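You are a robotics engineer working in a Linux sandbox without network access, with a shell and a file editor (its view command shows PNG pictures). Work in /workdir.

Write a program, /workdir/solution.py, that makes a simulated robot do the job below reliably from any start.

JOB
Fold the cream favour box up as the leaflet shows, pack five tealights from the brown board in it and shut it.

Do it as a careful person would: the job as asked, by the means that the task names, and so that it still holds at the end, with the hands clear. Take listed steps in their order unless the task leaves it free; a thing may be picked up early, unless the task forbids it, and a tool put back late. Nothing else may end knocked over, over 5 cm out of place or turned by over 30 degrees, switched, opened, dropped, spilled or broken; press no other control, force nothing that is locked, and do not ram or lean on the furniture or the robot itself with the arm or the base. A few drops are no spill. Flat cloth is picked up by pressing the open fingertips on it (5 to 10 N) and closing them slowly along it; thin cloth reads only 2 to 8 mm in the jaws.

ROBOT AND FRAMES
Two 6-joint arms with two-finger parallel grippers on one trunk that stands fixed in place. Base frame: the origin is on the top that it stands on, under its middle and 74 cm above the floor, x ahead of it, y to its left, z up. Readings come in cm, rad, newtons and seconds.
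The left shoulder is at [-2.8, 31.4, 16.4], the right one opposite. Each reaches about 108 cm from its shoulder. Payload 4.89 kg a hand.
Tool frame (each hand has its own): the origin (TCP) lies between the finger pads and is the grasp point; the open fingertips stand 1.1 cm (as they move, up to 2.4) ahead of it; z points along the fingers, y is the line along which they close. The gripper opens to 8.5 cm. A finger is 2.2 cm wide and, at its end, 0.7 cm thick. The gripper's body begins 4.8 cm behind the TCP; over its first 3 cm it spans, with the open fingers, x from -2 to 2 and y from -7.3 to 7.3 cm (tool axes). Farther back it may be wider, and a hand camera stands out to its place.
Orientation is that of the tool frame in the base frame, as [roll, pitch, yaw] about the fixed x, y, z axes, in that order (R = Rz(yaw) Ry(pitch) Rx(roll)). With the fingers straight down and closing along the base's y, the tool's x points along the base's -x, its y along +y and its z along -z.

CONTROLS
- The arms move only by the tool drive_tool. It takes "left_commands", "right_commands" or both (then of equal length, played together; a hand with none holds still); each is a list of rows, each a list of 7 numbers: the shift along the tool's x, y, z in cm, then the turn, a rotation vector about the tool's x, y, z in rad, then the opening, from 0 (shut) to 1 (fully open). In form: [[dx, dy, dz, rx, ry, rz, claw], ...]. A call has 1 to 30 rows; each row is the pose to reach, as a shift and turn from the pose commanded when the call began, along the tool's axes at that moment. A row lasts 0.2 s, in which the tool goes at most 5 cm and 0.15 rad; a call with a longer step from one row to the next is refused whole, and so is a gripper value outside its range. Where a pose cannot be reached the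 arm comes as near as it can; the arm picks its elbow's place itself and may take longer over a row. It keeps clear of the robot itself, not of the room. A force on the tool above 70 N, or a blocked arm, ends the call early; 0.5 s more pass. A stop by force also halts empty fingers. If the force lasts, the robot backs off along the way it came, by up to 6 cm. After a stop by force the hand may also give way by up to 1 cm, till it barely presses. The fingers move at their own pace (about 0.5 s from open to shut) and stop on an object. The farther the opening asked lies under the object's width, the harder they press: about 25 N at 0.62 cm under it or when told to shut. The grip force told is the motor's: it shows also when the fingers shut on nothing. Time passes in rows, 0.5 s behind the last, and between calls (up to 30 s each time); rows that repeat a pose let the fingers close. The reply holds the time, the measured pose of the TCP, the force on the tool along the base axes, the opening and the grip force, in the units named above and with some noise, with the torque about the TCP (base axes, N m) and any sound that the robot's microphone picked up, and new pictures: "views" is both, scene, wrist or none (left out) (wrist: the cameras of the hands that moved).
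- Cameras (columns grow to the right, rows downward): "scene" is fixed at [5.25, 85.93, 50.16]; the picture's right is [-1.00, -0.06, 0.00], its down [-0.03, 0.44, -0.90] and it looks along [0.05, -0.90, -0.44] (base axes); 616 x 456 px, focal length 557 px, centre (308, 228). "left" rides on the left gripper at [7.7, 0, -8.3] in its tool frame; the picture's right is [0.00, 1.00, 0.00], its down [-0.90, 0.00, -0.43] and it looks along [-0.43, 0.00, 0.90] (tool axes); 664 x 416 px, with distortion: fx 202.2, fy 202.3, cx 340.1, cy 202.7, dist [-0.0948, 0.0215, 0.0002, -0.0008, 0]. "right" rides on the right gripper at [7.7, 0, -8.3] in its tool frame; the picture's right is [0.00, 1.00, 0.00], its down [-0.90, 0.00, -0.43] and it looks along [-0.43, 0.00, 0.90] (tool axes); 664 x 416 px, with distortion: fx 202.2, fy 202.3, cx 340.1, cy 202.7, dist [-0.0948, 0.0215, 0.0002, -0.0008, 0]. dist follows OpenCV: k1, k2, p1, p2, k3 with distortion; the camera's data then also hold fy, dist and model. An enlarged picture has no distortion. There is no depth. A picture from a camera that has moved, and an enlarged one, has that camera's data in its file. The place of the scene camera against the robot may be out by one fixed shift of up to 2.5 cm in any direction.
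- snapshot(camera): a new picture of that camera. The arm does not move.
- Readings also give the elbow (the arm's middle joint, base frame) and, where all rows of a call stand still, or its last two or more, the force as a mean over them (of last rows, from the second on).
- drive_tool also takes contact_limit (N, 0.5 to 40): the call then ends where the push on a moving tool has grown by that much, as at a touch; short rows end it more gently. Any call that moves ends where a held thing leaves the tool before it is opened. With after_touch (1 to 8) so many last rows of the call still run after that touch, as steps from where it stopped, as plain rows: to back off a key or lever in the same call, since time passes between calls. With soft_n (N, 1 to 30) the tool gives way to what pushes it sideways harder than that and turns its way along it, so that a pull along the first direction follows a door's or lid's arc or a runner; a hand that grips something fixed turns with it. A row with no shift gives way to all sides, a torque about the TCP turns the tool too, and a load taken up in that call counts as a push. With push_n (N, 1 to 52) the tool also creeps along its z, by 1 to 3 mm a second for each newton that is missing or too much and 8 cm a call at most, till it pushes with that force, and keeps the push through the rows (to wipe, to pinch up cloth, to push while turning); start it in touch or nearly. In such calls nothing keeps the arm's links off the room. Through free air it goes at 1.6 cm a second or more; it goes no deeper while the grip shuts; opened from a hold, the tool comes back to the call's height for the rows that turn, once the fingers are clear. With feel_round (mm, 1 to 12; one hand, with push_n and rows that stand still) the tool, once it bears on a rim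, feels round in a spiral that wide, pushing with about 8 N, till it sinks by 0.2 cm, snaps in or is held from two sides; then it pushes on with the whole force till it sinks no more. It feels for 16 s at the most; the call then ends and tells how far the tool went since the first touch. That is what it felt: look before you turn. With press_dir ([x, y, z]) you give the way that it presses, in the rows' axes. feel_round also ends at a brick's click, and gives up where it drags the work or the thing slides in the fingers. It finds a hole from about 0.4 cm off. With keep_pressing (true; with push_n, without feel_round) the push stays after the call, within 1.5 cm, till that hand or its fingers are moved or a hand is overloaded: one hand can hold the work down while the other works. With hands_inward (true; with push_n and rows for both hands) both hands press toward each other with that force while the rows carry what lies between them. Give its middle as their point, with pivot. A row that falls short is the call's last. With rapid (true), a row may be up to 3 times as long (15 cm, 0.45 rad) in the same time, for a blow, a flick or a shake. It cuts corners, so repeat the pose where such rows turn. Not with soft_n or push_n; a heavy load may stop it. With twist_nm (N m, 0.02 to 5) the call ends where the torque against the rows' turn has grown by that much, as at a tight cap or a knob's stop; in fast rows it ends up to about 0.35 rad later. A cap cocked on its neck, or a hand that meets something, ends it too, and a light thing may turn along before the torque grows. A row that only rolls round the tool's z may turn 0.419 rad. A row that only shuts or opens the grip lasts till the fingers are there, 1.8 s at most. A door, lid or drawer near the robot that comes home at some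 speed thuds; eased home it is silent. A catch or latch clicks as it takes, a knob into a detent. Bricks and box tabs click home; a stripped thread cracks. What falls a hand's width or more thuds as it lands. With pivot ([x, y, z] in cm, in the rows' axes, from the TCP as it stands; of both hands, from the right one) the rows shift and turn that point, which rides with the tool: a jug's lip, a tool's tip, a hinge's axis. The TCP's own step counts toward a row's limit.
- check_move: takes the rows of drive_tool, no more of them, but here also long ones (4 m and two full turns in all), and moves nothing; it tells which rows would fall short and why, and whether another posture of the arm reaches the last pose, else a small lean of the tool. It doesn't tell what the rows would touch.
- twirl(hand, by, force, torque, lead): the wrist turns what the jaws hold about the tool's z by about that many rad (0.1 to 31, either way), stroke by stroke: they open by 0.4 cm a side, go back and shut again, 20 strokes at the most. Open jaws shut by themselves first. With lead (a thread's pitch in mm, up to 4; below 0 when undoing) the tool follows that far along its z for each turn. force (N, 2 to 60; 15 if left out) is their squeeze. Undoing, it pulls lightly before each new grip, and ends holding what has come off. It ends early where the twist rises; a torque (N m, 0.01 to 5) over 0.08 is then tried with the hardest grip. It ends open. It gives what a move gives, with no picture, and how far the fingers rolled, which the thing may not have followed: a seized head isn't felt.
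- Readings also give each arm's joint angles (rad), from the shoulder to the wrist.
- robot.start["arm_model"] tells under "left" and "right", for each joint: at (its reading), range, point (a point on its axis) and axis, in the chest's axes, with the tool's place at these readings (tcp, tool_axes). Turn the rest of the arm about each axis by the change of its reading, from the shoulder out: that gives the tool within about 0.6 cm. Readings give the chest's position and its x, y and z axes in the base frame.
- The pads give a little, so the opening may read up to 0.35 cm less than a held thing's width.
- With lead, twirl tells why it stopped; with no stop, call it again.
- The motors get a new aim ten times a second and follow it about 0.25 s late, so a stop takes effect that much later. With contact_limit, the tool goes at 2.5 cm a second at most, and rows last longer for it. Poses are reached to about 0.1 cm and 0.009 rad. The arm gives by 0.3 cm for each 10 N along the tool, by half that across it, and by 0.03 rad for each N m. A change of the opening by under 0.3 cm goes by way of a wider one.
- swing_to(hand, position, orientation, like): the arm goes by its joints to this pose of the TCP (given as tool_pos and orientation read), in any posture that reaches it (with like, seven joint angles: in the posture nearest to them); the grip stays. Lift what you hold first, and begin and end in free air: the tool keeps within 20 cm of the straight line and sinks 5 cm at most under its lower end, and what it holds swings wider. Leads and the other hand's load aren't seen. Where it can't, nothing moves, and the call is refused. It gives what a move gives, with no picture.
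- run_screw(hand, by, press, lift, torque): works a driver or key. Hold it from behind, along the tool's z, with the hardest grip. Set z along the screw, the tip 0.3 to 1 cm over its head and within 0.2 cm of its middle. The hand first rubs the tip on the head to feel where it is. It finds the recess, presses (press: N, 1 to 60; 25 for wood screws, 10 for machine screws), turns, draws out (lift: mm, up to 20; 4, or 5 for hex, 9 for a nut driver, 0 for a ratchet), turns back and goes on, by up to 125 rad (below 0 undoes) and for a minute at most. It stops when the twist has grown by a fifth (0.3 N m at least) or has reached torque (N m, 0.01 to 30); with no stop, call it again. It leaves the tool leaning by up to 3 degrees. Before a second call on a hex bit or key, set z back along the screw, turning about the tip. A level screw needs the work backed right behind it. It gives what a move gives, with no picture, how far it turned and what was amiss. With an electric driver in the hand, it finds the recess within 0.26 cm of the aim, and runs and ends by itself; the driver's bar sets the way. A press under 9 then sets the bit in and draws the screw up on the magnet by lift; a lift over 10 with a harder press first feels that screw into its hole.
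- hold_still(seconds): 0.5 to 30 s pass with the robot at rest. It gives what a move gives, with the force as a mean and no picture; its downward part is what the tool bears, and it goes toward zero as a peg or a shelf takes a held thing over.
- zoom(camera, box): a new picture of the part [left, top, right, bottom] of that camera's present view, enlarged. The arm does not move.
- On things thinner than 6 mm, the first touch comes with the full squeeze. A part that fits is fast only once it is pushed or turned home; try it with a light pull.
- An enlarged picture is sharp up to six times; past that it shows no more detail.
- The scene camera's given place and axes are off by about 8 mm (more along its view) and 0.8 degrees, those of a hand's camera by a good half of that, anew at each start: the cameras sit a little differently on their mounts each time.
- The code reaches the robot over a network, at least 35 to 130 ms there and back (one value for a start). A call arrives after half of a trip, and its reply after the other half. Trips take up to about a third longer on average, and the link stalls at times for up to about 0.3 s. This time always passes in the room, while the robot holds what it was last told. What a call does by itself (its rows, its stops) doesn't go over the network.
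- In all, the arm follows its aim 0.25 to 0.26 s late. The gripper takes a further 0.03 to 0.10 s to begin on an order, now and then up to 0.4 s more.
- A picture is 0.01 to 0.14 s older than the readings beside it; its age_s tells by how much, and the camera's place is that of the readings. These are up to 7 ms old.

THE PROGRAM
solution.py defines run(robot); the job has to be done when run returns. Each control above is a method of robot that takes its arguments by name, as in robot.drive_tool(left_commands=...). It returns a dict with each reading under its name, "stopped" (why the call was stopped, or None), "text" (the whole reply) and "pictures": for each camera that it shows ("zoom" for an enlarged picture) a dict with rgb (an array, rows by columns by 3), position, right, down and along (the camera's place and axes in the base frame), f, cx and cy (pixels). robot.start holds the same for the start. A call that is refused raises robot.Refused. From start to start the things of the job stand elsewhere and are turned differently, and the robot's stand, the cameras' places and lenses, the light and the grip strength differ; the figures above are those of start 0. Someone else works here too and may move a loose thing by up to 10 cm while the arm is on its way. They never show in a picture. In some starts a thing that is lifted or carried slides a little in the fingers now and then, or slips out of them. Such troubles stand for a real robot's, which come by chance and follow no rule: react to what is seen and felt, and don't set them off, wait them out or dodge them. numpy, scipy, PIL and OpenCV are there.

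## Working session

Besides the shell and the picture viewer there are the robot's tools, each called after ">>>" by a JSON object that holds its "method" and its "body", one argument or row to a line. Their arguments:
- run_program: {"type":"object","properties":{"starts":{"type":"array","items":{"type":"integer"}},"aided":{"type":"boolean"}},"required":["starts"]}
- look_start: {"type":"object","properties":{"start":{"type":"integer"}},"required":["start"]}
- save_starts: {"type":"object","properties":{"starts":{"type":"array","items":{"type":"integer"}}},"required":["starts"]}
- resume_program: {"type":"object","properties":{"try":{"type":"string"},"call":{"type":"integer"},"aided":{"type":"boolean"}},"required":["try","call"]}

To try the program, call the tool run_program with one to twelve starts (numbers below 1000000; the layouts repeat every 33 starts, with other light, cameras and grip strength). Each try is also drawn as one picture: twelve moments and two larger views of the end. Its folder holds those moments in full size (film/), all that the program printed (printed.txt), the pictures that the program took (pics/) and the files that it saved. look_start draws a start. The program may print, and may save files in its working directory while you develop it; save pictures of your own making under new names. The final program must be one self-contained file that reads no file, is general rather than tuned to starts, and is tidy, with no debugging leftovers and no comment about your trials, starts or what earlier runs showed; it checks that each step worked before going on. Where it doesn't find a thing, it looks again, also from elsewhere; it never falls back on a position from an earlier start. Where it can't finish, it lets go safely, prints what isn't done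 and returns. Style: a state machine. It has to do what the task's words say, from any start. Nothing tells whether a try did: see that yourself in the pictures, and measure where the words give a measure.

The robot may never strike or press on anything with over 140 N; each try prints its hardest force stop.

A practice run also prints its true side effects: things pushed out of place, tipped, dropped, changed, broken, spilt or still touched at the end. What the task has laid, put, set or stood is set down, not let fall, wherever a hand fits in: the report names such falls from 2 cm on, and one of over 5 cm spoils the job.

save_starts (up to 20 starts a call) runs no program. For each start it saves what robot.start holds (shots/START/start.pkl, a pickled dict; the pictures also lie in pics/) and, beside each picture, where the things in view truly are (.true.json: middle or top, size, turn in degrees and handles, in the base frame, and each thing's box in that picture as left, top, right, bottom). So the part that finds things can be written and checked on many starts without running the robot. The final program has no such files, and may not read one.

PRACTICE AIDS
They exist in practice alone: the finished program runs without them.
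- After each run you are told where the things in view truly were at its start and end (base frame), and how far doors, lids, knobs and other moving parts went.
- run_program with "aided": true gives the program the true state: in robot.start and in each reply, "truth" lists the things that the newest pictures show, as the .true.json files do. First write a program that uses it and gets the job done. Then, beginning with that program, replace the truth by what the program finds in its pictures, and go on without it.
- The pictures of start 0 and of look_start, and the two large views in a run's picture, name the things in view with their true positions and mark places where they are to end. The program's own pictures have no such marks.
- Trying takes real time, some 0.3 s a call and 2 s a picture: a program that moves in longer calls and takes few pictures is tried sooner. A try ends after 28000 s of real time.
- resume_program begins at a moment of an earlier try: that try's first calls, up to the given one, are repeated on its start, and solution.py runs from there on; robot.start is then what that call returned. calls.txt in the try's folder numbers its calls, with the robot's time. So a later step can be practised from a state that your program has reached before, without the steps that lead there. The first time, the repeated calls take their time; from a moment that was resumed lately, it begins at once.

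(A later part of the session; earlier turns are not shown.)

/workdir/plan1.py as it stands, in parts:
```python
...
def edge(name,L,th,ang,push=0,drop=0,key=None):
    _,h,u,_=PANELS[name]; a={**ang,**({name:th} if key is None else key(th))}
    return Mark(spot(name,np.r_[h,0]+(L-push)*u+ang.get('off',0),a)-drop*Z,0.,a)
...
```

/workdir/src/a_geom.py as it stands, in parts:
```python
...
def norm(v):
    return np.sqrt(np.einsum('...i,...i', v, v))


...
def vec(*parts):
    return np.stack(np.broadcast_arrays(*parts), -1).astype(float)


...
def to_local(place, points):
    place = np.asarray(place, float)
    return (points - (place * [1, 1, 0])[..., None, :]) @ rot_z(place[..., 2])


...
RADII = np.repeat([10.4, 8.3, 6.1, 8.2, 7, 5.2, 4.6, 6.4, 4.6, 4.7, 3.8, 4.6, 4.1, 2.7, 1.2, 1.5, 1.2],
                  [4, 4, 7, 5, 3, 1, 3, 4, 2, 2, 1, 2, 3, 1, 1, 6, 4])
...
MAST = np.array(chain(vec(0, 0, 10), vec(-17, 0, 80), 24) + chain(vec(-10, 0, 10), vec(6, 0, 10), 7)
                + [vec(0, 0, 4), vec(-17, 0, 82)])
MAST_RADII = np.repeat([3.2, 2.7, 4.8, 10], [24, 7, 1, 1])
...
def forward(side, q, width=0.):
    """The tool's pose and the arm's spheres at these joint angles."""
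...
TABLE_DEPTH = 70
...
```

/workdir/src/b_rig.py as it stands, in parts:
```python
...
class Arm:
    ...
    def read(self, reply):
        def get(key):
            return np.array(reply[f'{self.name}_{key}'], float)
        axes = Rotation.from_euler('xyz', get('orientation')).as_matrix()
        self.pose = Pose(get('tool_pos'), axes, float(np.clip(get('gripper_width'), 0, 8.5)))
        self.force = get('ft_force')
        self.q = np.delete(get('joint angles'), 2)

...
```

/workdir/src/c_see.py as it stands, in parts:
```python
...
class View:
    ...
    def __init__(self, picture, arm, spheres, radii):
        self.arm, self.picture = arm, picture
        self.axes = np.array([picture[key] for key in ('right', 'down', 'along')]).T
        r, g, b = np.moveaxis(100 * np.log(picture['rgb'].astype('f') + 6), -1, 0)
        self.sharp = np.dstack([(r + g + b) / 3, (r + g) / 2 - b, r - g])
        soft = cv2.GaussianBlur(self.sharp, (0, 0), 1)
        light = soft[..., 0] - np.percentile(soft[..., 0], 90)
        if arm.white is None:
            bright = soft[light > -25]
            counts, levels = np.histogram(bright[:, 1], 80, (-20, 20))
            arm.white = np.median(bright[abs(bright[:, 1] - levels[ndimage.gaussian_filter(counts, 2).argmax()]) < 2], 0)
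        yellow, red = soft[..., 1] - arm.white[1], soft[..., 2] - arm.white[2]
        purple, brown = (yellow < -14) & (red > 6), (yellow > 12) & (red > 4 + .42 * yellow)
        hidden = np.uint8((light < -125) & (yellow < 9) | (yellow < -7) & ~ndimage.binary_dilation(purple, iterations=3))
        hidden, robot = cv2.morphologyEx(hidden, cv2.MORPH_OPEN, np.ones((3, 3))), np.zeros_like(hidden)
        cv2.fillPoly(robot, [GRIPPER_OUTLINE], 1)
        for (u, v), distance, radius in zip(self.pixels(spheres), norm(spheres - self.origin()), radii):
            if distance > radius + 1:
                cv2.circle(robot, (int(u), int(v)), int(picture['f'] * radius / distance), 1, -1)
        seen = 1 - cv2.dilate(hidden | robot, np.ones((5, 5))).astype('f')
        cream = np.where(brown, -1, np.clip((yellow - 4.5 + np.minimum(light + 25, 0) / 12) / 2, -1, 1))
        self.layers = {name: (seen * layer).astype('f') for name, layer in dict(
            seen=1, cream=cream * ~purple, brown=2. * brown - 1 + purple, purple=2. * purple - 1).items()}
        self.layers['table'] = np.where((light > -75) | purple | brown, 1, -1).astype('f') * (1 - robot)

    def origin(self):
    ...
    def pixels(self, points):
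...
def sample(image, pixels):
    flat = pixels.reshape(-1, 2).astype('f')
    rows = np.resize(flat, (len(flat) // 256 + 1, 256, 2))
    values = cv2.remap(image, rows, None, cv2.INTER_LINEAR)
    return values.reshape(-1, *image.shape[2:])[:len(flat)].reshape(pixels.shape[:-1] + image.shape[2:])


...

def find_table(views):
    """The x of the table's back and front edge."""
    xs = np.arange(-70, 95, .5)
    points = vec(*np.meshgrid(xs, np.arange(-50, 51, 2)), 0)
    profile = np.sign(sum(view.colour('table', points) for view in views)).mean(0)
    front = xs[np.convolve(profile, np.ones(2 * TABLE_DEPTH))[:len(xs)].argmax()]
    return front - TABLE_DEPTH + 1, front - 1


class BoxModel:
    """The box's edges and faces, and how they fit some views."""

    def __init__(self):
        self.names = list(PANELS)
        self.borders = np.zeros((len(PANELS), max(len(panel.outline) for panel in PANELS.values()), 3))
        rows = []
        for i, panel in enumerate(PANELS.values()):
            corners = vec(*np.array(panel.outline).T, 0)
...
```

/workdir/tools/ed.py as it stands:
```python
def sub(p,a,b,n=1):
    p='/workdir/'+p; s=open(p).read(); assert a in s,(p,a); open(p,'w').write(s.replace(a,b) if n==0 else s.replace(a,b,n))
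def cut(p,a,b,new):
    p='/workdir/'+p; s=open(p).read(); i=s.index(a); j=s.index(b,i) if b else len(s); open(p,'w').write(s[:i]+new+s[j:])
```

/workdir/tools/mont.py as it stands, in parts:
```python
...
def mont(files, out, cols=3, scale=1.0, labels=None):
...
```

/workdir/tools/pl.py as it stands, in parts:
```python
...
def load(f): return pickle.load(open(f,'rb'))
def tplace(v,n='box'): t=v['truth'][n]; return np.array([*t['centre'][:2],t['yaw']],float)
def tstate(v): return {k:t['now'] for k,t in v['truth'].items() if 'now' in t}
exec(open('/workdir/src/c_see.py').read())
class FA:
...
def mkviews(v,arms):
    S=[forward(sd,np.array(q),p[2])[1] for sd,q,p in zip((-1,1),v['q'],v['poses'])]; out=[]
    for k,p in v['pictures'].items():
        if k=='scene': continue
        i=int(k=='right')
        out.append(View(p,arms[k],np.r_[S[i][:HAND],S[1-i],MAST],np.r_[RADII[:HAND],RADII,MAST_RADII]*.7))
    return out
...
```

```bash
cd /workdir && cat tools/calall.py | head -50; cat tools/mont.py; ls runs | tail -20; ls tmp | head -80
```

```text
exec(open('/workdir/tools/pl.py').read())
M=BoxModel(); CAL={}; I=load('tmp/index.pkl')
for d in I:
    if d<'runs/042' or len(I[d])<12: continue
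    arms={k:FA(k) for k in('left','right')}; L=[]
    for f,v in I[d]:
        if v['tag'] in('survey','view','confirm') and 'box' in v['seen'] and not(v['tag']=='confirm' and len(v['pictures'])>1):
            st={**v['state'],**{k:x for k,x in tstate(v).items() if k in v['seen']}}
            if st.get('back wall',0)>5: continue
            L+=[(w,tplace(v),st) for w in mkviews(load(f),arms)]
    for k,a in arms.items():
        for reach in (14,8,4,3):
            Mt=[]
            for w,pl,st in L:
                if w.arm is not a: continue
                owner,hinge,local,at,across,s=M.edges(w,pl,st,reach); steps=np.arange(-reach,reach+1); pk=(np.sqrt(s)*np.exp(-.5*(steps/reach)**2)).argmax(1)
                ar=s**2*(abs(steps-steps[pk,None])<=2)+1e-9; R,t=M.frames(pl,st)
                Mt.append((w,apply(R[owner],local)+t[owner],at+across*(ar@steps/ar.sum(1))[:,None],across/norm(across)[:,None]**2,np.clip(s.max(1)-.15,0,.8)*(hinge==0)))
            def res(e):
                a.camera_error=e; return np.concatenate([((w.pixels(P)-at)*n).sum(-1)*np.sqrt(wt) for w,P,at,n,wt in Mt]+[e])
            r=optimize.least_squares(res,a.camera_error+1e-3,loss='cauchy',f_scale=reach/3); a.camera_error=r.x
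        print(d,k,len(Mt),a.camera_error,a.white,'med',np.median(abs(r.fun[r.fun!=0])).round(2))
    CAL[d]={k:(a.camera_error,a.white) for k,a in arms.items()}
pickle.dump(CAL,open('tmp/camcal.pkl','wb'))
import sys, numpy as np
from PIL import Image, ImageDraw
def mont(files, out, cols=3, scale=1.0, labels=None):
    ims=[Image.open(f).convert('RGB') if isinstance(f,str) else Image.fromarray(f) for f in files]
    w=max(i.width for i in ims); h=max(i.height for i in ims)
    w=int(w*scale);h=int(h*scale)
    rows=(len(ims)+cols-1)//cols
    M=Image.new('RGB',(w*cols,h*rows))
    for k,i in enumerate(ims):
        i=i.resize((int(i.width*scale),int(i.height*scale)),Image.LANCZOS)
        d=ImageDraw.Draw(i); d.text((3,3),labels[k] if labels else (files[k][-40:] if isinstance(files[k],str) else str(k)),fill=(255,255,0))
        M.paste(i,((k%cols)*w,(k//cols)*h))
    M.save(out)
if __name__=='__main__':
    mont(sys.argv[4:],sys.argv[1],int(sys.argv[2]),float(sys.argv[3]))
044_start1
044_start11
044_start14
044_start17
045_start1
045_start11
045_start17
045_start2
045_start23
045_start24
045_start26
045_start7
046_start1
046_start11
046_start110
046_start143
046_start17
046_start34
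046_start44
046_start77
avg.pkl
cal.py
camcal.pkl
dry5346.txt
dry5347.txt
dry5805.txt
dry5806.txt
dry6141.txt
dry6142.txt
dry6391.txt
dry6392.txt
dry7095.txt
dry7096.txt
dry7479.txt
dry7480.txt
dry7750.txt
dry7751.txt
dry8140.txt
dry8141.txt
dry8632.txt
dry8633.txt
dry8662.txt
dry8664.txt
dryA.out
dryB.out
e1.py
e2.py
e3.py
e4.py
e5.py
flat.py
g.py
index.pkl
layouts.pkl
log.txt
m.png
m1.png
m2.png
p1.py
pack.py
park.py
pole.py
s1.txt
s2.txt
seq.py
sol_dry.py
st2.py
study.py
t1.py
t2.py
t3.py
t4.py
t5.py
t6.py
t7.py
```

```bash
cd /workdir && cat > tmp/tb.py <<'E'
exec(open('/workdir/tools/pl.py').read())
I=load('tmp/index.pkl'); ims=[]; 
for d in ['runs/046_start1','runs/044_start14','runs/045_start2','runs/045_start24']:
    for f,v in I[d]:
        if v['tag']=='survey':
            v=load(f); arms={k:FA(k) for k in('left','right')}; W=mkviews(v,arms)
            for w in W:
                im=w.picture['rgb'].copy(); 
                for x in (-10,0,20,40,60):
                    for u,vv in w.pixels(vec(x,np.arange(-60,61,5),0)): cv2.circle(im,(int(u),int(vv)),1,(255,0,0),-1)
                ims.append(im)
mont(ims,'tmp/m1.png',2,.9)
E
python3 tmp/tb.py
```

```text
(no output)
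```

View /workdir/tmp/m1.png

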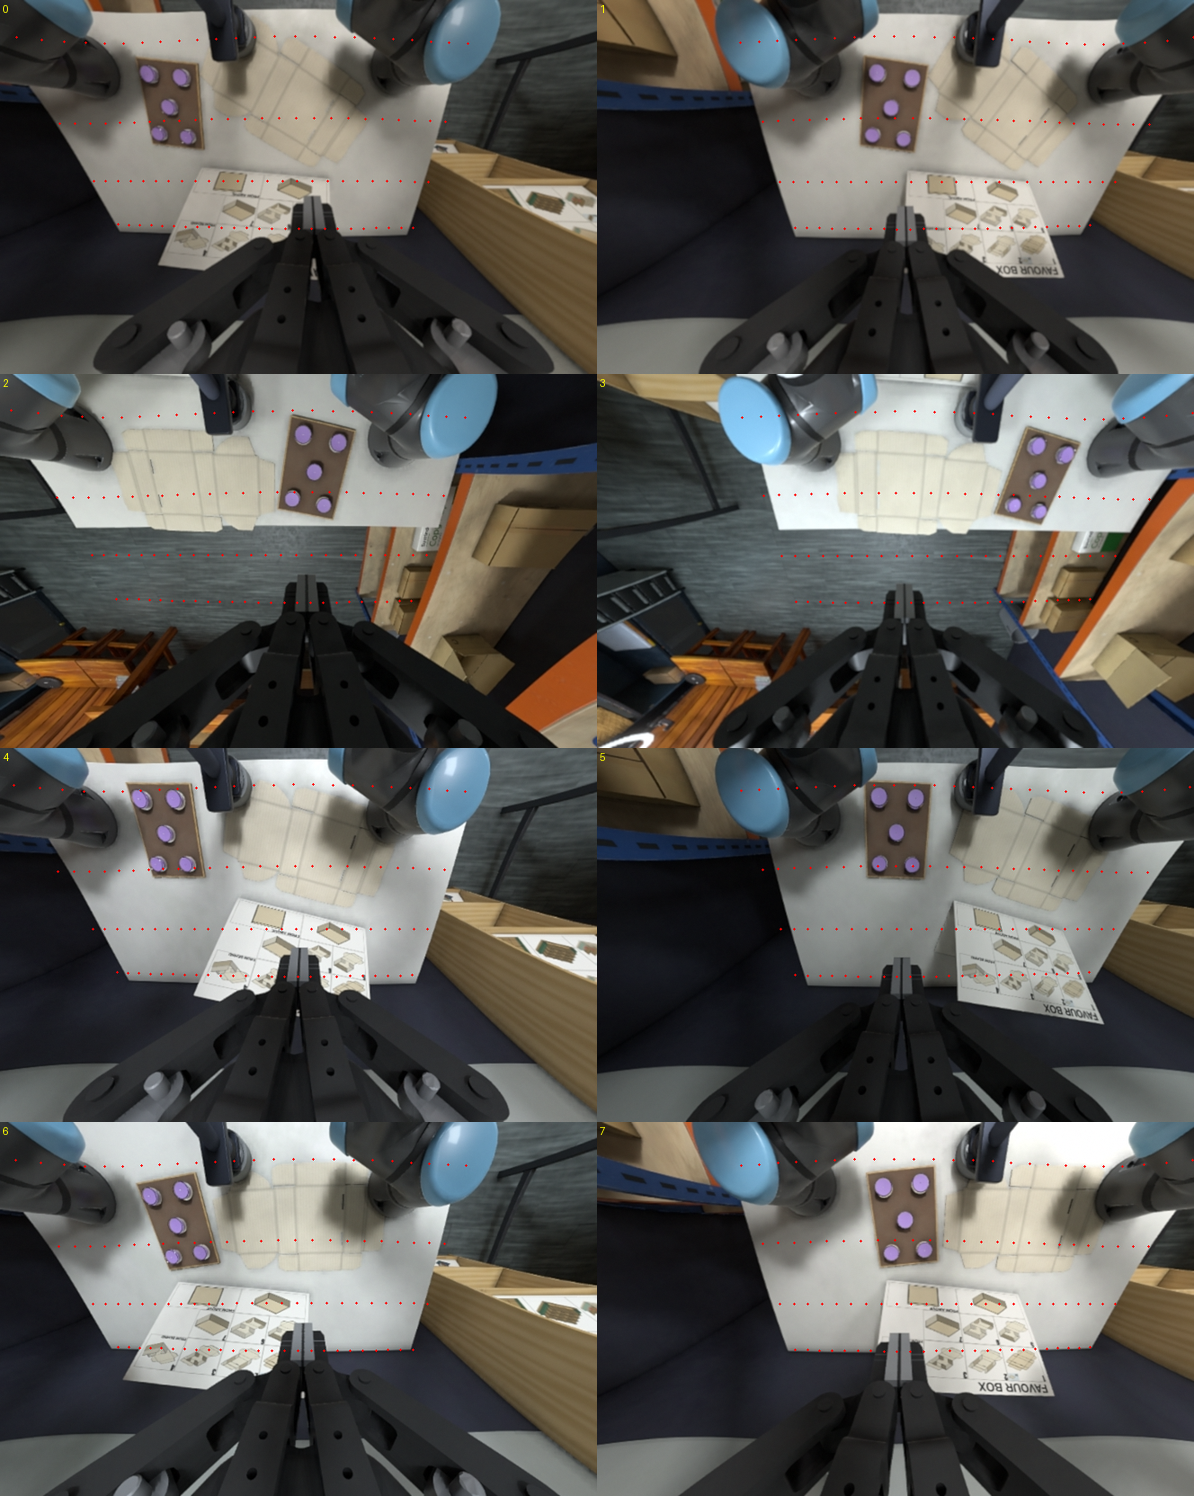

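```bash
cd /workdir && cat tools/ed.py tools/f.sh; python3 - <<'E'
import sys; sys.path.insert(0,'tools')
from ed import *
cut('src/c_see.py','def find_table(views):','class BoxModel:','''def find_table(views):
    """The x of the table's back and front edge. Beyond the front edge the picture turns dark."""
    xs = np.arange(15, 80, .5)
    points = vec(*np.meshgrid(xs, np.arange(-55, 56, 2)), 0)
    drops = [sample(view.sharp, view.pixels(points - X)) - sample(view.sharp, view.pixels(points + X)) for view in views]
    front = xs[np.clip(np.array(drops)[..., 0], 0, 60).sum((0, 1)).argmax()]
    return front - TABLE_DEPTH + 1, front - 1


''')
sub('src/c_see.py',"""        self.layers['table'] = np.where((light > -75) | purple | brown, 1, -1).astype('f') * (1 - robot)\n""","")
E
grep -n "class BoxModel" -B3 src/c_see.py
cat > tmp/tb.py <<'E'
exec(open('/workdir/tools/pl.py').read())
I=load('tmp/index.pkl'); out=[]
for d in I:
    for f,v in I[d]:
        if v['tag']=='survey':
            v=load(f); arms={k:FA(k) for k in('left','right')}; W=mkviews(v,arms); out.append((int(d.split('start')[1]),find_table(W)[1],[find_table([w])[1] for w in W]))
print(sorted(set((a,b,*c) for a,b,c in out)))
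E
python3 tmp/tb.py | sed 's/np.float64//g'
```

```text
def sub(p,a,b,n=1):
    p='/workdir/'+p; s=open(p).read(); assert a in s,(p,a); open(p,'w').write(s.replace(a,b) if n==0 else s.replace(a,b,n))
def cut(p,a,b,new):
    p='/workdir/'+p; s=open(p).read(); i=s.index(a); j=s.index(b,i) if b else len(s); open(p,'w').write(s[:i]+new+s[j:])
#!/bin/bash
grep -v "stop: .*by as much" | sed -e 's/  */ /g' -e 's/left/L/g; s/right/R/g; s/front/F/g; s/back/B/g; s/ wall//g; s/\[ /[/g' | cut -c1-${1:-140}
142-    return front - TABLE_DEPTH + 1, front - 1
143-
144-
145:class BoxModel:
[(1, (63.0), (63.0), (64.0)), (2, (63.0), (62.0), (63.0)), (3, (64.0), (65.0), (64.0)), (4, (59.0), (57.5), (59.5)), (7, (63.0), (62.5), (64.0)), (11, (64.0), (63.5), (64.0)), (11, (64.0), (64.0), (63.5)), (11, (64.0), (64.0), (64.0)), (14, (29.5), (29.5), (30.5)), (17, (63.5), (63.5), (62.0)), (17, (63.5), (63.5), (62.5)), (17, (63.5), (63.5), (63.5)), (17, (63.5), (63.5), (64.0)), (23, (63.5), (63.5), (62.5)), (24, (58.5), (59.5), (58.5)), (25, (63.5), (63.5), (63.5)), (26, (63.5), (64.0), (62.5)), (34, (63.0), (63.0), (63.5)), (77, (62.5), (62.5), (63.0)), (110, (64.0), (63.5), (64.5)), (143, (63.5), (63.5), (63.0))]
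```

```bash
cd /workdir && for d in runs/046_start{1,11,17,34,110,143} runs/045_start{2,23,24}; do echo "#### $d"; grep -E "^==|view|TROUBLE" $d/log.txt | sed -E 's/^\[[0-9]+\] //; s/view (left|right) \[[^]]*\]//' | tr '\n' ' ' | sed -E "s/== /\n/g; s/\[?'[a-z ]+',? ?\]?//g" | grep -v pack_one | cut -c1-230; done
```

```text
#### runs/046_start1
t=10.4   
fold_flap  t=69.2  left side=91.1 left back ear=-28.6 left front ear=-29.7 
fold_flap  t=120.0  right side=91.5 right back ear=-31.3 right front ear=-31.3 
turn_ear  t=174.9  left side=88.1 left front ear=87.3 
turn_ear  t=229.9  left back ear=87.5 left side=89.7 
turn_ear  TROUBLE a pose was out of reach 
#### runs/046_start11
t=14.8   
fold_flap  t=78.7  right side=91.6 right back ear=-31.3 right front ear=-31.3 
fold_flap  t=117.8   t=177.9  left side=91.4 left back ear=-30.6 left front ear=-30.7 
turn_ear  t=233.8  left side=89.1 left front ear=87.8 
turn_ear  t=293.4  right side=87.9 right front ear=86.9 
turn_ear  t=350.6  right back ear=87.4 right side=89.5 
turn_ear  t=381.6   t=441.6  left back ear=87.0 
fold_front TROUBLE the inner wall does not come down t=529.7  wall top=14.9 front wall=8.4 right front ear=80.9 left side=39.3 
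fold_front TROUBLE there is no room to work t=565.8  inner wall=91.5 wall top=-0.1 front wall=-4.7 back wall=30.8 
#### runs/046_start17
t=14.1   
fold_flap  t=74.1  left side=91.1 left back ear=-29.6 left front ear=-29.7 
fold_flap  t=126.3  right side=90.6 right back ear=-27.8 right front ear=-27.8 
turn_ear  t=183.0  left front ear=86.8 
turn_ear  t=241.9  right side=88.8 right front ear=88.2 
turn_ear  t=280.9   t=338.6  right back ear=86.8 
turn_ear  t=381.6   t=434.7  left back ear=86.4 left side=88.4 
fold_front t=524.0   
fold_flap  t=575.5   t=633.7   
fold_flap  t=699.0   
fold_flap  t=739.1   TROUBLE the edge is not where it was seen t=784.1   
fold_flap  t=843.7   
raise_back t=1066.2  right back ear=87.7 left back ear=88.1 back wall=27.6 
shut_lid t=1113.5   t=1205.3   t=1228.2   
#### runs/046_start34
t=10.8   
fold_flap  t=69.4  left side=89.6 left back ear=-23.8 left front ear=-23.8 
fold_flap  t=120.6  right side=92.1 right back ear=-32.2 right front ear=-33.5 
turn_ear  t=174.5  left front ear=87.8 
turn_ear  t=234.3  left back ear=87.0 
turn_ear  t=307.0  right back ear=87.6 right side=88.2 
turn_ear  t=350.5   t=405.8  right front ear=87.6 
fold_front t=504.6   
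fold_flap  t=556.8   t=618.6   
fold_flap  t=654.4   t=702.3   
fold_flap  t=729.6   t=784.1   
raise_back t=1028.7  lid=0.2 back wall=25.7 
shut_lid t=1120.8  left back ear=89.5 back wall=87.7 t=1143.7   
#### runs/046_start110
t=15.5   
fold_flap  t=78.4  right side=91.7 right back ear=-31.6 right front ear=-31.7 
fold_flap  t=117.2   t=174.6  left side=91.2 left back ear=-30.1 left front ear=-30.1 
turn_ear  t=229.3  left side=89.4 left front ear=85.9 
turn_ear  t=281.6  right side=89.8 right front ear=87.3 
turn_ear  t=339.1  right back ear=87.3 
turn_ear  t=369.8   t=429.8  left back ear=87.0 
fold_front t=518.6   
fold_flap  t=584.1   
fold_flap  t=632.3   t=694.8   
fold_flap  t=729.2   t=781.6   
raise_back t=1019.1  right wing=69.1 flap=102.9 back wall=10.8 lid=9.3 
shut_lid t=1109.8  lid=50.0 t=1135.4  back wall=50.2 
shut_lid t=1234.0  lid=56.4 right wing=-6.5 right back ear=89.0 back wall=51.2 t=1257.0   
#### runs/046_start143
t=14.9   
fold_flap  t=77.9  right side=91.6 right back ear=-31.4 right front ear=-31.4 
fold_flap  t=118.0   t=176.3  left side=90.7 left back ear=-28.4 left front ear=-28.5 
turn_ear  t=233.5  left side=88.3 left front ear=88.0 
turn_ear  t=284.2  right side=88.9 right front ear=86.6 
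turn_ear  t=337.8  right back ear=86.8 
turn_ear  t=374.4   TROUBLE a pose was out of reach t=437.6  left back ear=87.3 
turn_ear  t=499.6   
fold_front t=580.6   
fold_flap  t=646.4   
fold_flap  t=694.6  right wing=85.9 t=751.9  inner wall=98.9 
fold_flap  t=802.7   
raise_back t=1006.8  back wall=27.0 
shut_lid t=1097.7  flap=-2.3 lid=52.4 left wing=85.3 t=1120.5   
shut_lid TROUBLE stopped in row 9 (left hand): the force on the tool passed its limit at 87 N (the readings are from after the stop); the commanded pose is now the measured one t=1158.3  right wing=86.0 left back ear=89.4 back wal
shut_lid t=1253.5  lid=53.0 right back ear=88.3 t=1281.8  back wall=51.3 left back ear=89.4 
#### runs/045_start2
t=13.2   
fold_flap  t=45.1   t=97.7  left side=93.4 left back ear=-37.7 left front ear=-37.8 
fold_flap  t=128.5   t=178.1  right side=93.2 right back ear=-36.8 right front ear=-36.8 
turn_ear  TROUBLE a pose was out of reach t=241.8  left back ear=87.0 left side=89.5 
turn_ear  t=302.2   
turn_ear  t=356.6  right back ear=86.8 right side=88.7 
turn_ear  t=389.2   t=447.4  left front ear=87.6 
turn_ear  t=482.7   t=533.4  right front ear=87.6 
fold_front TROUBLE there is no room to work t=567.3   
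fold_front TROUBLE there is no room to work t=601.4   
#### runs/045_start23
t=17.1   
fold_flap  t=74.2  left side=90.9 left back ear=-28.9 left front ear=-29.0 
fold_flap  t=100.3   t=153.8  right side=91.5 right back ear=-30.5 right front ear=-31.4 
turn_ear  t=205.0  left side=88.7 left front ear=87.4 
turn_ear  t=257.9  left back ear=87.7 
turn_ear  t=312.6  right back ear=87.0 right side=89.6 
turn_ear  t=352.1   t=400.6  right front ear=86.7 
fold_front TROUBLE stopped in row 5 (left hand): the force on the tool passed its limit at 79 N (the readings are from after the stop); the commanded pose is now the measured one t=467.5  inner wall=48.4 left side=91.7 left front 
fold_front TROUBLE stopped in row 5 (left hand): the force on the tool passed its limit at 70 N (the readings are from after the stop); the commanded pose is now the measured one t=515.3  right front ear=88.6 wall top=54.7 front w
#### runs/045_start24
t=13.1   
fold_flap  t=73.3  left side=91.5 left back ear=-31.3 left front ear=-31.3 
fold_flap  t=105.8   t=158.7  right side=90.3 right back ear=-26.6 right front ear=-27.0 
turn_ear  t=210.6  left side=88.5 left front ear=86.4 
turn_ear  t=269.1  left back ear=86.7 
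turn_ear  TROUBLE a pose was out of reach 
```

```bash
cd /workdir && cat src/x2.py; grep -A45 "== raise_back" runs/046_start34/log.txt | tools/f.sh 170; grep -A12 "== raise_back" runs/046_start110/log.txt | tools/f.sh 170; grep -A12 "== raise_back" runs/046_start17/log.txt | tools/f.sh 170
```

```text
def lid(F,mark):
    def press(dy,dz):
        F.rig.play({F.worker:F.poses([shifted_mark(mark,vec(0,dy,dz))])},contact_limit=15); DEV.say(F,f'lid press {dy} {dz}')
    press(-.4,-.4); press(0,3); F.rig.call('hold_still',seconds=25); press(0,3.1)
DEV.lid=lid
VAR={(-12.01, 1.27, 107.8): (105, 166), (-8.18, 1.6, 81.3): (135, 166), (-9.73, -0.83, 80.18): (105, 140), (-20.62, -32.61, 129.82): (105, 166), (-44.4, 65.92, 74.41): (120, 122), (-9.21, -0.1, 80.46): (150, 166), (-7.61, 1.27, 81.72): (181, 125), (-7.83, -0.17, 81.45): (90, 150)}
def variant():
    p=F.rig.robot.start['pictures']['scene']['position']; fl,wi=VAR[min(VAR,key=lambda k:norm(np.array(k)-p))]
    BENDS.update({'flap':(fl,fl*.57),'left wing':(wi,wi*.57),'right wing':(wi,wi*.57)}); DEV.log('variant',fl,wi)
== raise_B
 plan B 2.4 1 [0. 0. -24.9 1.23 6.92 -6.4 -0.28 -0.44 -72.06]
 touch -0.07351331900346891 [0.5 -0.1 -0.1]
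 [403] gripped f [-1.5 2.2 -0.8] w 0.32 z 2.4 hf 28.9 top=94.9 inner=84.3 flap=77.9 
 [405] lifted B f [0.5 -2.2 0. ] w 0.27 z 12.57 hf 28.1 L wing=94.6 lid=4.9 
[413] t=1028.7 view R [27. 20. 158.] lid=0.2 B=25.7
== shut_lid
 plan lid 2.4 1 [-0.52 -4.86 -7.8 1.44 -4.6 -6.4 -0.26 -0.58 -99.26]
 touch -0.09765160509291504 [0.2 1.3 1.5]
 [426] lid 44 f [1. 0.2 0.1] w 0.0 z 12.4 hf [-2. 25.7] lid=44.1 
 [430] lid free f [0.5 0.1 1. ] w 0.0 z 12.38 hf [-1.15 0.4 ] B=90.5 
 [433] lid 56 f [1. -0. 0.9] w 0.0 z 10.77 hf [0.78 -0.6 ] lid=55.8 
 [436] lid bent f [1. -0.1 0. ] w 0.0 z 10.8 hf [-1.88 0.3 ] flap=109.1 
 [439] lid guided 62 f [1.3 1.5 0.5] w 0.0 z 9.91 hf [-1.24 0. ] lid=63.3 
 [442] lid guided 68 f [1.9 0.4 1.7] w 0.0 z 9.07 hf [-1.65 -0.6 ] lid=68.7 
 [445] lid guided 74 f [0.3 -0.8 2. ] w 0.0 z 8.09 hf [-1.72 -0.5 ] lid=74.8 flap=102.9 
 [448] lid alone f [0.1 -0.8 1.7] w 0.0 z 8.07 hf [0.15 -0.5 ] flap=98.1 
 [451] lid 82 f [-0.1 -0.1 1.5] w 0.0 z 6.65 hf [0.67 -0.6 ] lid=84.8 flap=94.4 
 [454] lid 88 f [-0.2 0.2 1.2] w 0.0 z 5.54 hf [-0.41 -0.9 ] lid=92.7 flap=87.4 
 [457] lid 91 f [0.9 0.2 8.5] w 0.0 z 5.46 hf [0.26 0. ] 
 [460] lid press -0.4 -0.4 f [6.5 -0.3 13.7] w 0.0 z 5.42 hf [0.35 0.9 ] 
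 [463] lid press 0 3 f [-0.2 -0.6 0.7] w 0.0 z 8.24 hf [-0.78 -0.9 ] 
 [467] lid press 0 3.1 f [0.4 0.7 0. ] w 0.0 z 8.34 hf [0.44 1. ] 
[473] t=1120.8 view R [27.1 20.1 157. ] L B ear=89.5 B=87.7
[476] t=1143.7 view R [27.1 20.1 157. ] 
== raise_B
 plan B 0.7 1 [0. 0. 14.29 1.97 5.17 -6.4 0.2 -0.26 67.04]
 plan B 2.5 -1 [0. 0. 0.21 0.21 0.62 -6.4 -0.04 -0.21 -38.45]
 touch 0.007448210471104 [-0.7 -0.2 1.2]
 [404] gripped f [0.3 -1.1 -0.7] w 0.33 z 2.27 hf -0.8 top=91.4 inner=87.8 
 [406] lifted B f [-0.6 -0.6 -0.8] w 0.33 z 12.46 hf -0.3 R wing=70.7 
[414] t=1019.1 view L [25.1 3.4 4. ] R wing=69.1 flap=102.9 B=10.8 lid=9.3
== shut_lid
 plan lid 2.5 -1 [0.3 -6.7 -11.69 1.58 1.76 -6.4 0.22 -0.37 85.46]
 touch -0.09929637213042208 [-0.7 -0.1 1.9]
 [426] lid 44 f [3.1 2.1 2.2] w 0.0 z 12.24 hf [-2.13 28.1 ] lid=43.7 R wing=56.7 
== raise_B
 plan B 0.9 1 [0. 0. 10.63 1.56 6.72 -6.4 0.4 -0.27 91.25]
 plan B 2.4 -1 [0. 0. -16.65 1.37 -1.73 -6.4 -0.49 -0.31 -70.71]
 touch -0.05446792673503498 [0. -0.1 1.4]
 [419] gripped f [4.2 2.3 0.3] w 0.31 z 2.33 hf 24.2 top=94.3 inner=84.9 R wing=94.0 
 [421] lifted B f [1.1 1.3 -1.6] w 0.26 z 12.63 hf 21.9 F=90.5 
[429] t=1066.2 view L [24. 9.6 20. ] R B ear=87.7 L B ear=88.1 B=27.6
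== shut_lid
 plan lid -0.2 1 [-0.21 -10. 2.02 0.4 5. -6.4 0.6 -0.2 96.28]
 plan moved lid 2.3 [26.56 9.8 -1.24]
 shift L 1 3.0 [24. 9.6 20. ] -> [26.56 9.8 -1.24]
[438] t=1113.5 view L [26.6 10. -1. ] 
```

```bash
cd /workdir && grep -h -B1 "TROUBLE a pose" runs/04[4-6]*/log.txt | grep stop | cut -c1-520; cat runs/022_start14/solution.py | tail -45
```

```text
   stop: a pose was out of reach | left hand out of reach, approached as far as the arm can: row 15 (row 15: the arm would meet the robot's body; short by 0.9 cm and 0.035 rad) [-0.15 -0.12  0.65 -0.07  2.    1.18]
   stop: a pose was out of reach | right hand out of reach, approached as far as the arm can: row 17 (row 17: the arm would meet the other arm; short by 4.5 cm and 0.14 rad) [0.38 0.12 2.31 1.9  1.55 2.61] [1.04 0.22 1.62 1.65 1.48 0.58]
   stop: a pose was out of reach | right hand out of reach, approached as far as the arm can: row 3 (row 3: the arm would meet the other arm; short by 0.8 cm and 0.0 rad) [ 0.56 -0.02  2.48  1.9   1.71 -2.83] [1.28 0.25 1.89 2.24 1.7  0.91]
   stop: a pose was out of reach | right hand out of reach, approached as far as the arm can: row 15 (row 15: the arm would meet the other arm; short by 3.9 cm and 0.087 rad) [0.57 0.12 2.33 1.91 1.39 2.89] [1.2  0.24 1.56 1.56 1.55 1.  ]
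   stop: a pose was out of reach | right hand out of reach, approached as far as the arm can: row 3 (row 3: the arm would meet the other arm; short by 1.5 cm and 0.0 rad) [ 0.46  0.13  2.33  2.13  1.26 -2.71] [1.19 0.32 1.79 2.16 1.65 0.98]
   stop: a pose was out of reach | right hand out of reach, approached as far as the arm can: row 29 (row 29: the arm would meet the other arm; short by 0.4 cm and 0.087 rad) [0.47 0.17 2.39 2.3  1.04 1.88] [1.22 0.48 1.8  2.36 1.72 1.09]
    S=B+13.8*n; E=B+0.7*n+42.5*u; W=E+39.2*f; V=W+12.7*n; C=V+10*a
    seg=[(B-10*Z,B+2*Z),(S-10*n,S+2*n),(S,S+40*u),(E+2*n,E+14*n),(E+f,E+39*f),(W-2*n,W+12*n),(V-a,V+11*a),(C-2*zt,C+6*zt),(C+6*zt,C+13*zt)]
    M=np.array([1,side,1.]); zt=zt*M; xt=xt*M
    return np.stack([np.stack(s,-2) for s in seg],-3)*M, C*M+24.2*zt, np.stack([xt,np.cross(zt,xt),zt],-1)
LR=np.array([6,6,5,5.5,3.8,4,4,4,4.]); LN='base shoulder upper elbow fore w1 w2 w3 body'.split()
def segdist(A,B):
    """A (...,2,3), B (...,2,3) broadcast"""
    p,q=A[...,0,:],B[...,0,:]; u=A[...,1,:]-p; v=B[...,1,:]-q; w=p-q
    dot=lambda x,y:(x*y).sum(-1)
    a,b,c,d,e=dot(u,u)+1e-9,dot(u,v),dot(v,v)+1e-9,dot(u,w),dot(v,w)
    s=np.clip((b*e-c*d)/(a*c-b*b+1e-9),0,1); t=np.clip((b*s+e)/c,0,1); s=np.clip((b*t-d)/a,0,1)
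    return np.linalg.norm(w+s[...,None]*u-t[...,None]*v,axis=-1)
import re
def run(robot):
    g=Rig(robot); L,Rt=g.L,g.Rt; rng=np.random.default_rng(1); out=[]
    D=frame(-Z,x=[-1,0,0])
    g.move({L:[(L.p+[0,0,12],None,0),([35,60,40],D,0)],Rt:[(Rt.p+[0,0,12],None,0),([38,-25,25],D,0)]})
    def chk(h,path):
        k={h.name+'_commands':[[*map(float,h.R.T@(p-h.p)),*map(float,Rot.from_matrix(h.R.T@R).as_rotvec()),h.claw] for p,R in path]}
        t=robot.check_move(**k)['text']; m=re.search(r'\(row (\d+): ([^;]*);',t)
        return (int(m[1])-1,m[2]) if m else (None,t)
    def rR(lm=35):
        a=rng.uniform(0,360); return rot([np.cos(np.radians(a)),np.sin(np.radians(a)),0],rng.uniform(0,lm))@rot(Z,rng.uniform(-120,120))@D
    def probe(kind,A,B,R):
        for it in range(2):
            path=[(A+(B-A)*k/29,R) for k in range(30)]
            i,why=chk(Rt,path)
            if i is None or i==0: 
                if it==0: return
                break
            A,B=path[i-1][0],path[i][0]
            if np.linalg.norm(A-B)<0.7: break
        out.append(dict(kind=kind,p=A,R=R,why=why,qL=np.delete(L.q,2),wL=L.w,w=Rt.w))
    for k in range(50):
        z=rng.uniform(2,15); a=rng.uniform(-0.3,1.2); A=np.array([6+45*np.cos(a),-42+45*np.sin(a),z]); B=np.array([6,-42,z])
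        probe('base',A,B,rR())
    for k in range(110):
        z=rng.uniform(2,35); B=np.array([rng.uniform(-12,2),rng.uniform(-14,22),z]); A=B+[30,0,0]
        probe('pole',A,B,rR())
    for P,Rl in (([20,8,12],D),([22,5,12],rot([1,0,0],-25)@rot(Z,90)@D),([18,12,12],rot([0,1,0],20)@rot(Z,-90)@D)):
        g.move({L:[([35,20,30],None,0),(P,Rl,0)]},hold=2)
        for k in range(50):
            B=np.array(P)+[rng.uniform(-4,12),rng.uniform(-2,6),rng.uniform(-8,8)]; A=B+[rng.uniform(0,15),-28,0]
            probe('arm',A,B,rR())
    pickle.dump(out,open('cal.pkl','wb')); print(len(out))
```

```bash
cd /workdir && python3 - <<'E'
exec(open('/workdir/tools/pl.py').read())
I=load('tmp/index.pkl'); L=I['runs/046_start110']
idx=[i for i,(f,v) in enumerate(L) if v['tag']=='lid 44'][0]
ims=[];lab=[]
for f,v in L[idx-6:idx-2]:
    v=load(f)
    for k,p in v['pictures'].items(): ims.append(np.ascontiguousarray(p['rgb'][60:330,170:510])); lab.append(v['tag']+' '+k); print(v['tag'],k,v['box'],tplace(v),[np.round(to_local(tplace(v),np.array([p[0]+p[1][:,2]*2.4])),2) for p in v['poses']])
mont(ims,'tmp/m1.png',3,1.4,lab)
E
sed -n 392,408p runs/046_start110/calls.txt | cut -c1-200
```

```text
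view right [24.7  6.5  5. ] [24.7  6.5  5. ] [array([[-1.18, 11.33, 64.93]]), array([[ 2.57,  3.99, 21.74]])]
confirm right [24.7  6.5  5. ] [24.7  6.5  5. ] [array([[-1.19, 11.33, 64.93]]), array([[ 0.53, -5.4 , 14.76]])]
confirm left [24.7  6.5  5. ] [24.8  5.6  4. ] [array([[ 8.52, 20.68,  8.96]]), array([[ 0.73, -4.13,  4.18]])]
confirm right [24.7  6.5  5. ] [24.8  5.6  4. ] [array([[ 8.52, 20.68,  8.96]]), array([[ 0.73, -4.13,  4.18]])]
view left [24.8  5.6  4. ] [25.1  3.4  4. ] [array([[ 2.53,  6.37, 21.64]]), array([[  8.15, -15.11,  50.31]])]
392 977.5 s drive_tool
393 977.6 s snapshot
394 978.6 s drive_tool
395 980.8 s drive_tool
396 982.0 s drive_tool
397 983.1 s drive_tool
398 987.5 s drive_tool
399 988.7 s drive_tool
400 988.8 s snapshot
401 988.9 s snapshot
402 989.9 s drive_tool
403 991.5 s drive_tool
404 996.4 s drive_tool
405 1005.0 s hold_still
406 1005.0 s snapshot
407 1007.5 s drive_tool
408 1008.9 s drive_tool
```

View /workdir/tmp/m1.png

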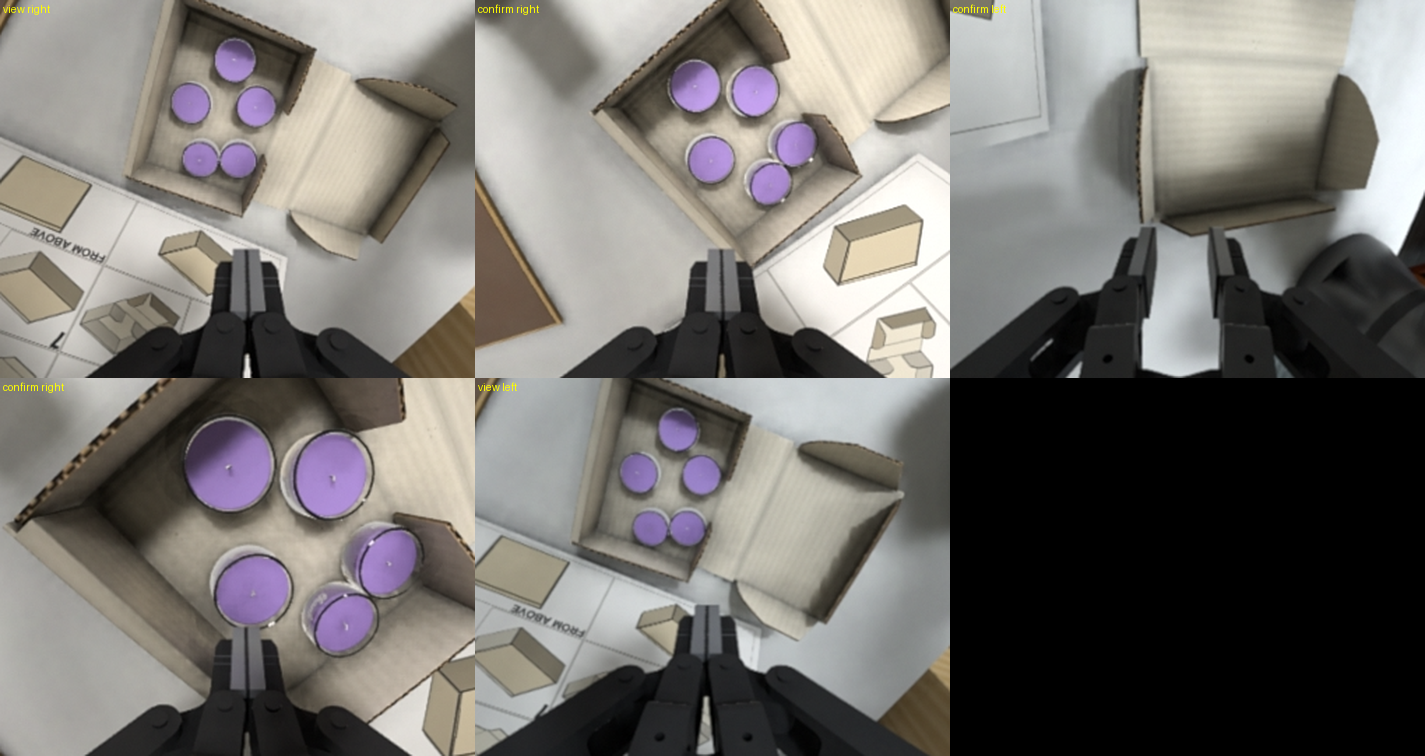

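```bash
cd /workdir && python3 - <<'E'
exec(open('/workdir/tools/pl.py').read())
S=forward(-1,np.array([-0.15,-0.12,0.65,-0.07,2.,1.18]),0.)[1]
D=norm(S[:,None]-MAST[None])-RADII[:,None]-MAST_RADII; i,j=np.unravel_index(D[8:].argmin(),D[8:].shape); print(i+8,j,D[8:].min(),S[i+8],MAST[j])
D=norm(S[32:,None]-S[None,:20])-RADII[32:,None]-RADII[:20]; print(np.unravel_index(D.argmin(),D.shape),D.min()); print(S[[15,17,20,28,32,36,40]])
E
grep -l "robot's body" runs/04*/log.txt; grep -h -B6 "robot's body" runs/04[4-6]*/log.txt | cut -c1-250; cat tools/fitall.py
```

```text
19 15 19.012995582960315 [ 3.17 26.7  58.59] [-11.09   0.    55.65]
(np.int64(19), np.int64(17)) 8.107920574068132
[[ 3.86 27.72 51.64]
 [ 1.37 38.57 58.59]
 [ 1.57 40.62 59.46]
 [19.07 43.27 89.66]
 [22.46 31.64 92.42]
 [31.87 31.52 88.27]
 [21.89 37.37 75.14]]
runs/045_start2/log.txt
 plan right front ear -4.7 1 [  0.     0.    -0.23   1.76  -6.5   -3.57   0.41   0.6  145.95]
 plan left back ear 2.1 1 [  0.     0.    16.98   0.68  -1.61  -9.53  -0.6    0.02 -30.56]
   stop: stopped in row 1 (left hand): the force on the tool changed by as much as was asked; the commanded pose now lies on the row's line, as far along as the tool got |  [ 0.   -0.25  2.64  1.86  1.56  2.72]
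 touch -0.13137905246106585 [ 1.1 -0.8  3.3]
  [87] gripped f [ 1.1  0.  -0.3] w 0.28 z 3.52 hf 34.4  
  [90] ear over f [-0.4  5.3  0.5] w 0.31 z 3.44 hf 35.5  
   note: left hand out of reach, approached as far as the arm can: row 15 (row 15: the arm would meet the robot's body; short by 0.9 cm and 0.035 rad)
   stop: a pose was out of reach | left hand out of reach, approached as far as the arm can: row 15 (row 15: the arm would meet the robot's body; short by 0.9 cm and 0.035 rad) [-0.15 -0.12  0.65 -0.07  2.    1.18]
exec(open('/workdir/tools/pl.py').read())
M=BoxModel(); I=load('tmp/index.pkl'); rng=np.random.default_rng(0); E=[]; A={}; T=0; bad=[]
for d in load('tmp/camcal.pkl'):
    if not re.search(sys.argv[1],d): continue
    arms=calarms(d); prev={}
    for f,v in I[d]:
        if v['tag']!='view': continue
        tr={k:x for k,x in tstate(v).items() if k in v['seen']}; guess=dict(v['state']); worked=[k for k in guess if guess[k]!=prev.get(k,0)]; prev={**guess,**tr}
        if abs(guess.get('back wall',0)-prev.get('back wall',0))>30 or prev.get('lid',0)>20: continue
        t=time.time(); w=mkviews(load(f),arms); pl0=M.pattern(guess).locate(w,v['box'],[14,16,50],rng)
        ev,pl,st=M.fit(w,pl0,guess,worked); T+=time.time()-t
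        e=pl-tplace(v); e[2]=(e[2]+180)%360-180; E.append(e); da={k:st.get(k,0)-x for k,x in tr.items()}
        for k,x in da.items():
            if abs(tr[k])>4: A.setdefault(k.replace('left ','').replace('right ',''),[]).append(x)
        big={k:(round(tr[k]),round(st.get(k,0))) for k,x in da.items() if abs(x)>8}
        if norm(e[:2])>.3 or abs(e[2])>1.2 or big: print(f[5:-4],'coarse',(pl0-tplace(v)).round(1),'e',e,'ev',round(ev),'/',round(M.support(w,pl,st)[1].sum()),big); bad.append((f,draw(M,w[0],pl,st,1.5)))
E=np.array(E); print(len(E),'t',T/len(E),'med',np.median(abs(E),0),'p95',np.percentile(abs(E),95,axis=0))
for k,x in A.items(): print(k,len(x),np.percentile(x,[2,15,50,85,98]).round(1),end=' | ')
if bad: mont([b[1] for b in bad[:12]],'tmp/m1.png',3,1,[b[0][5:] for b in bad[:12]])
```

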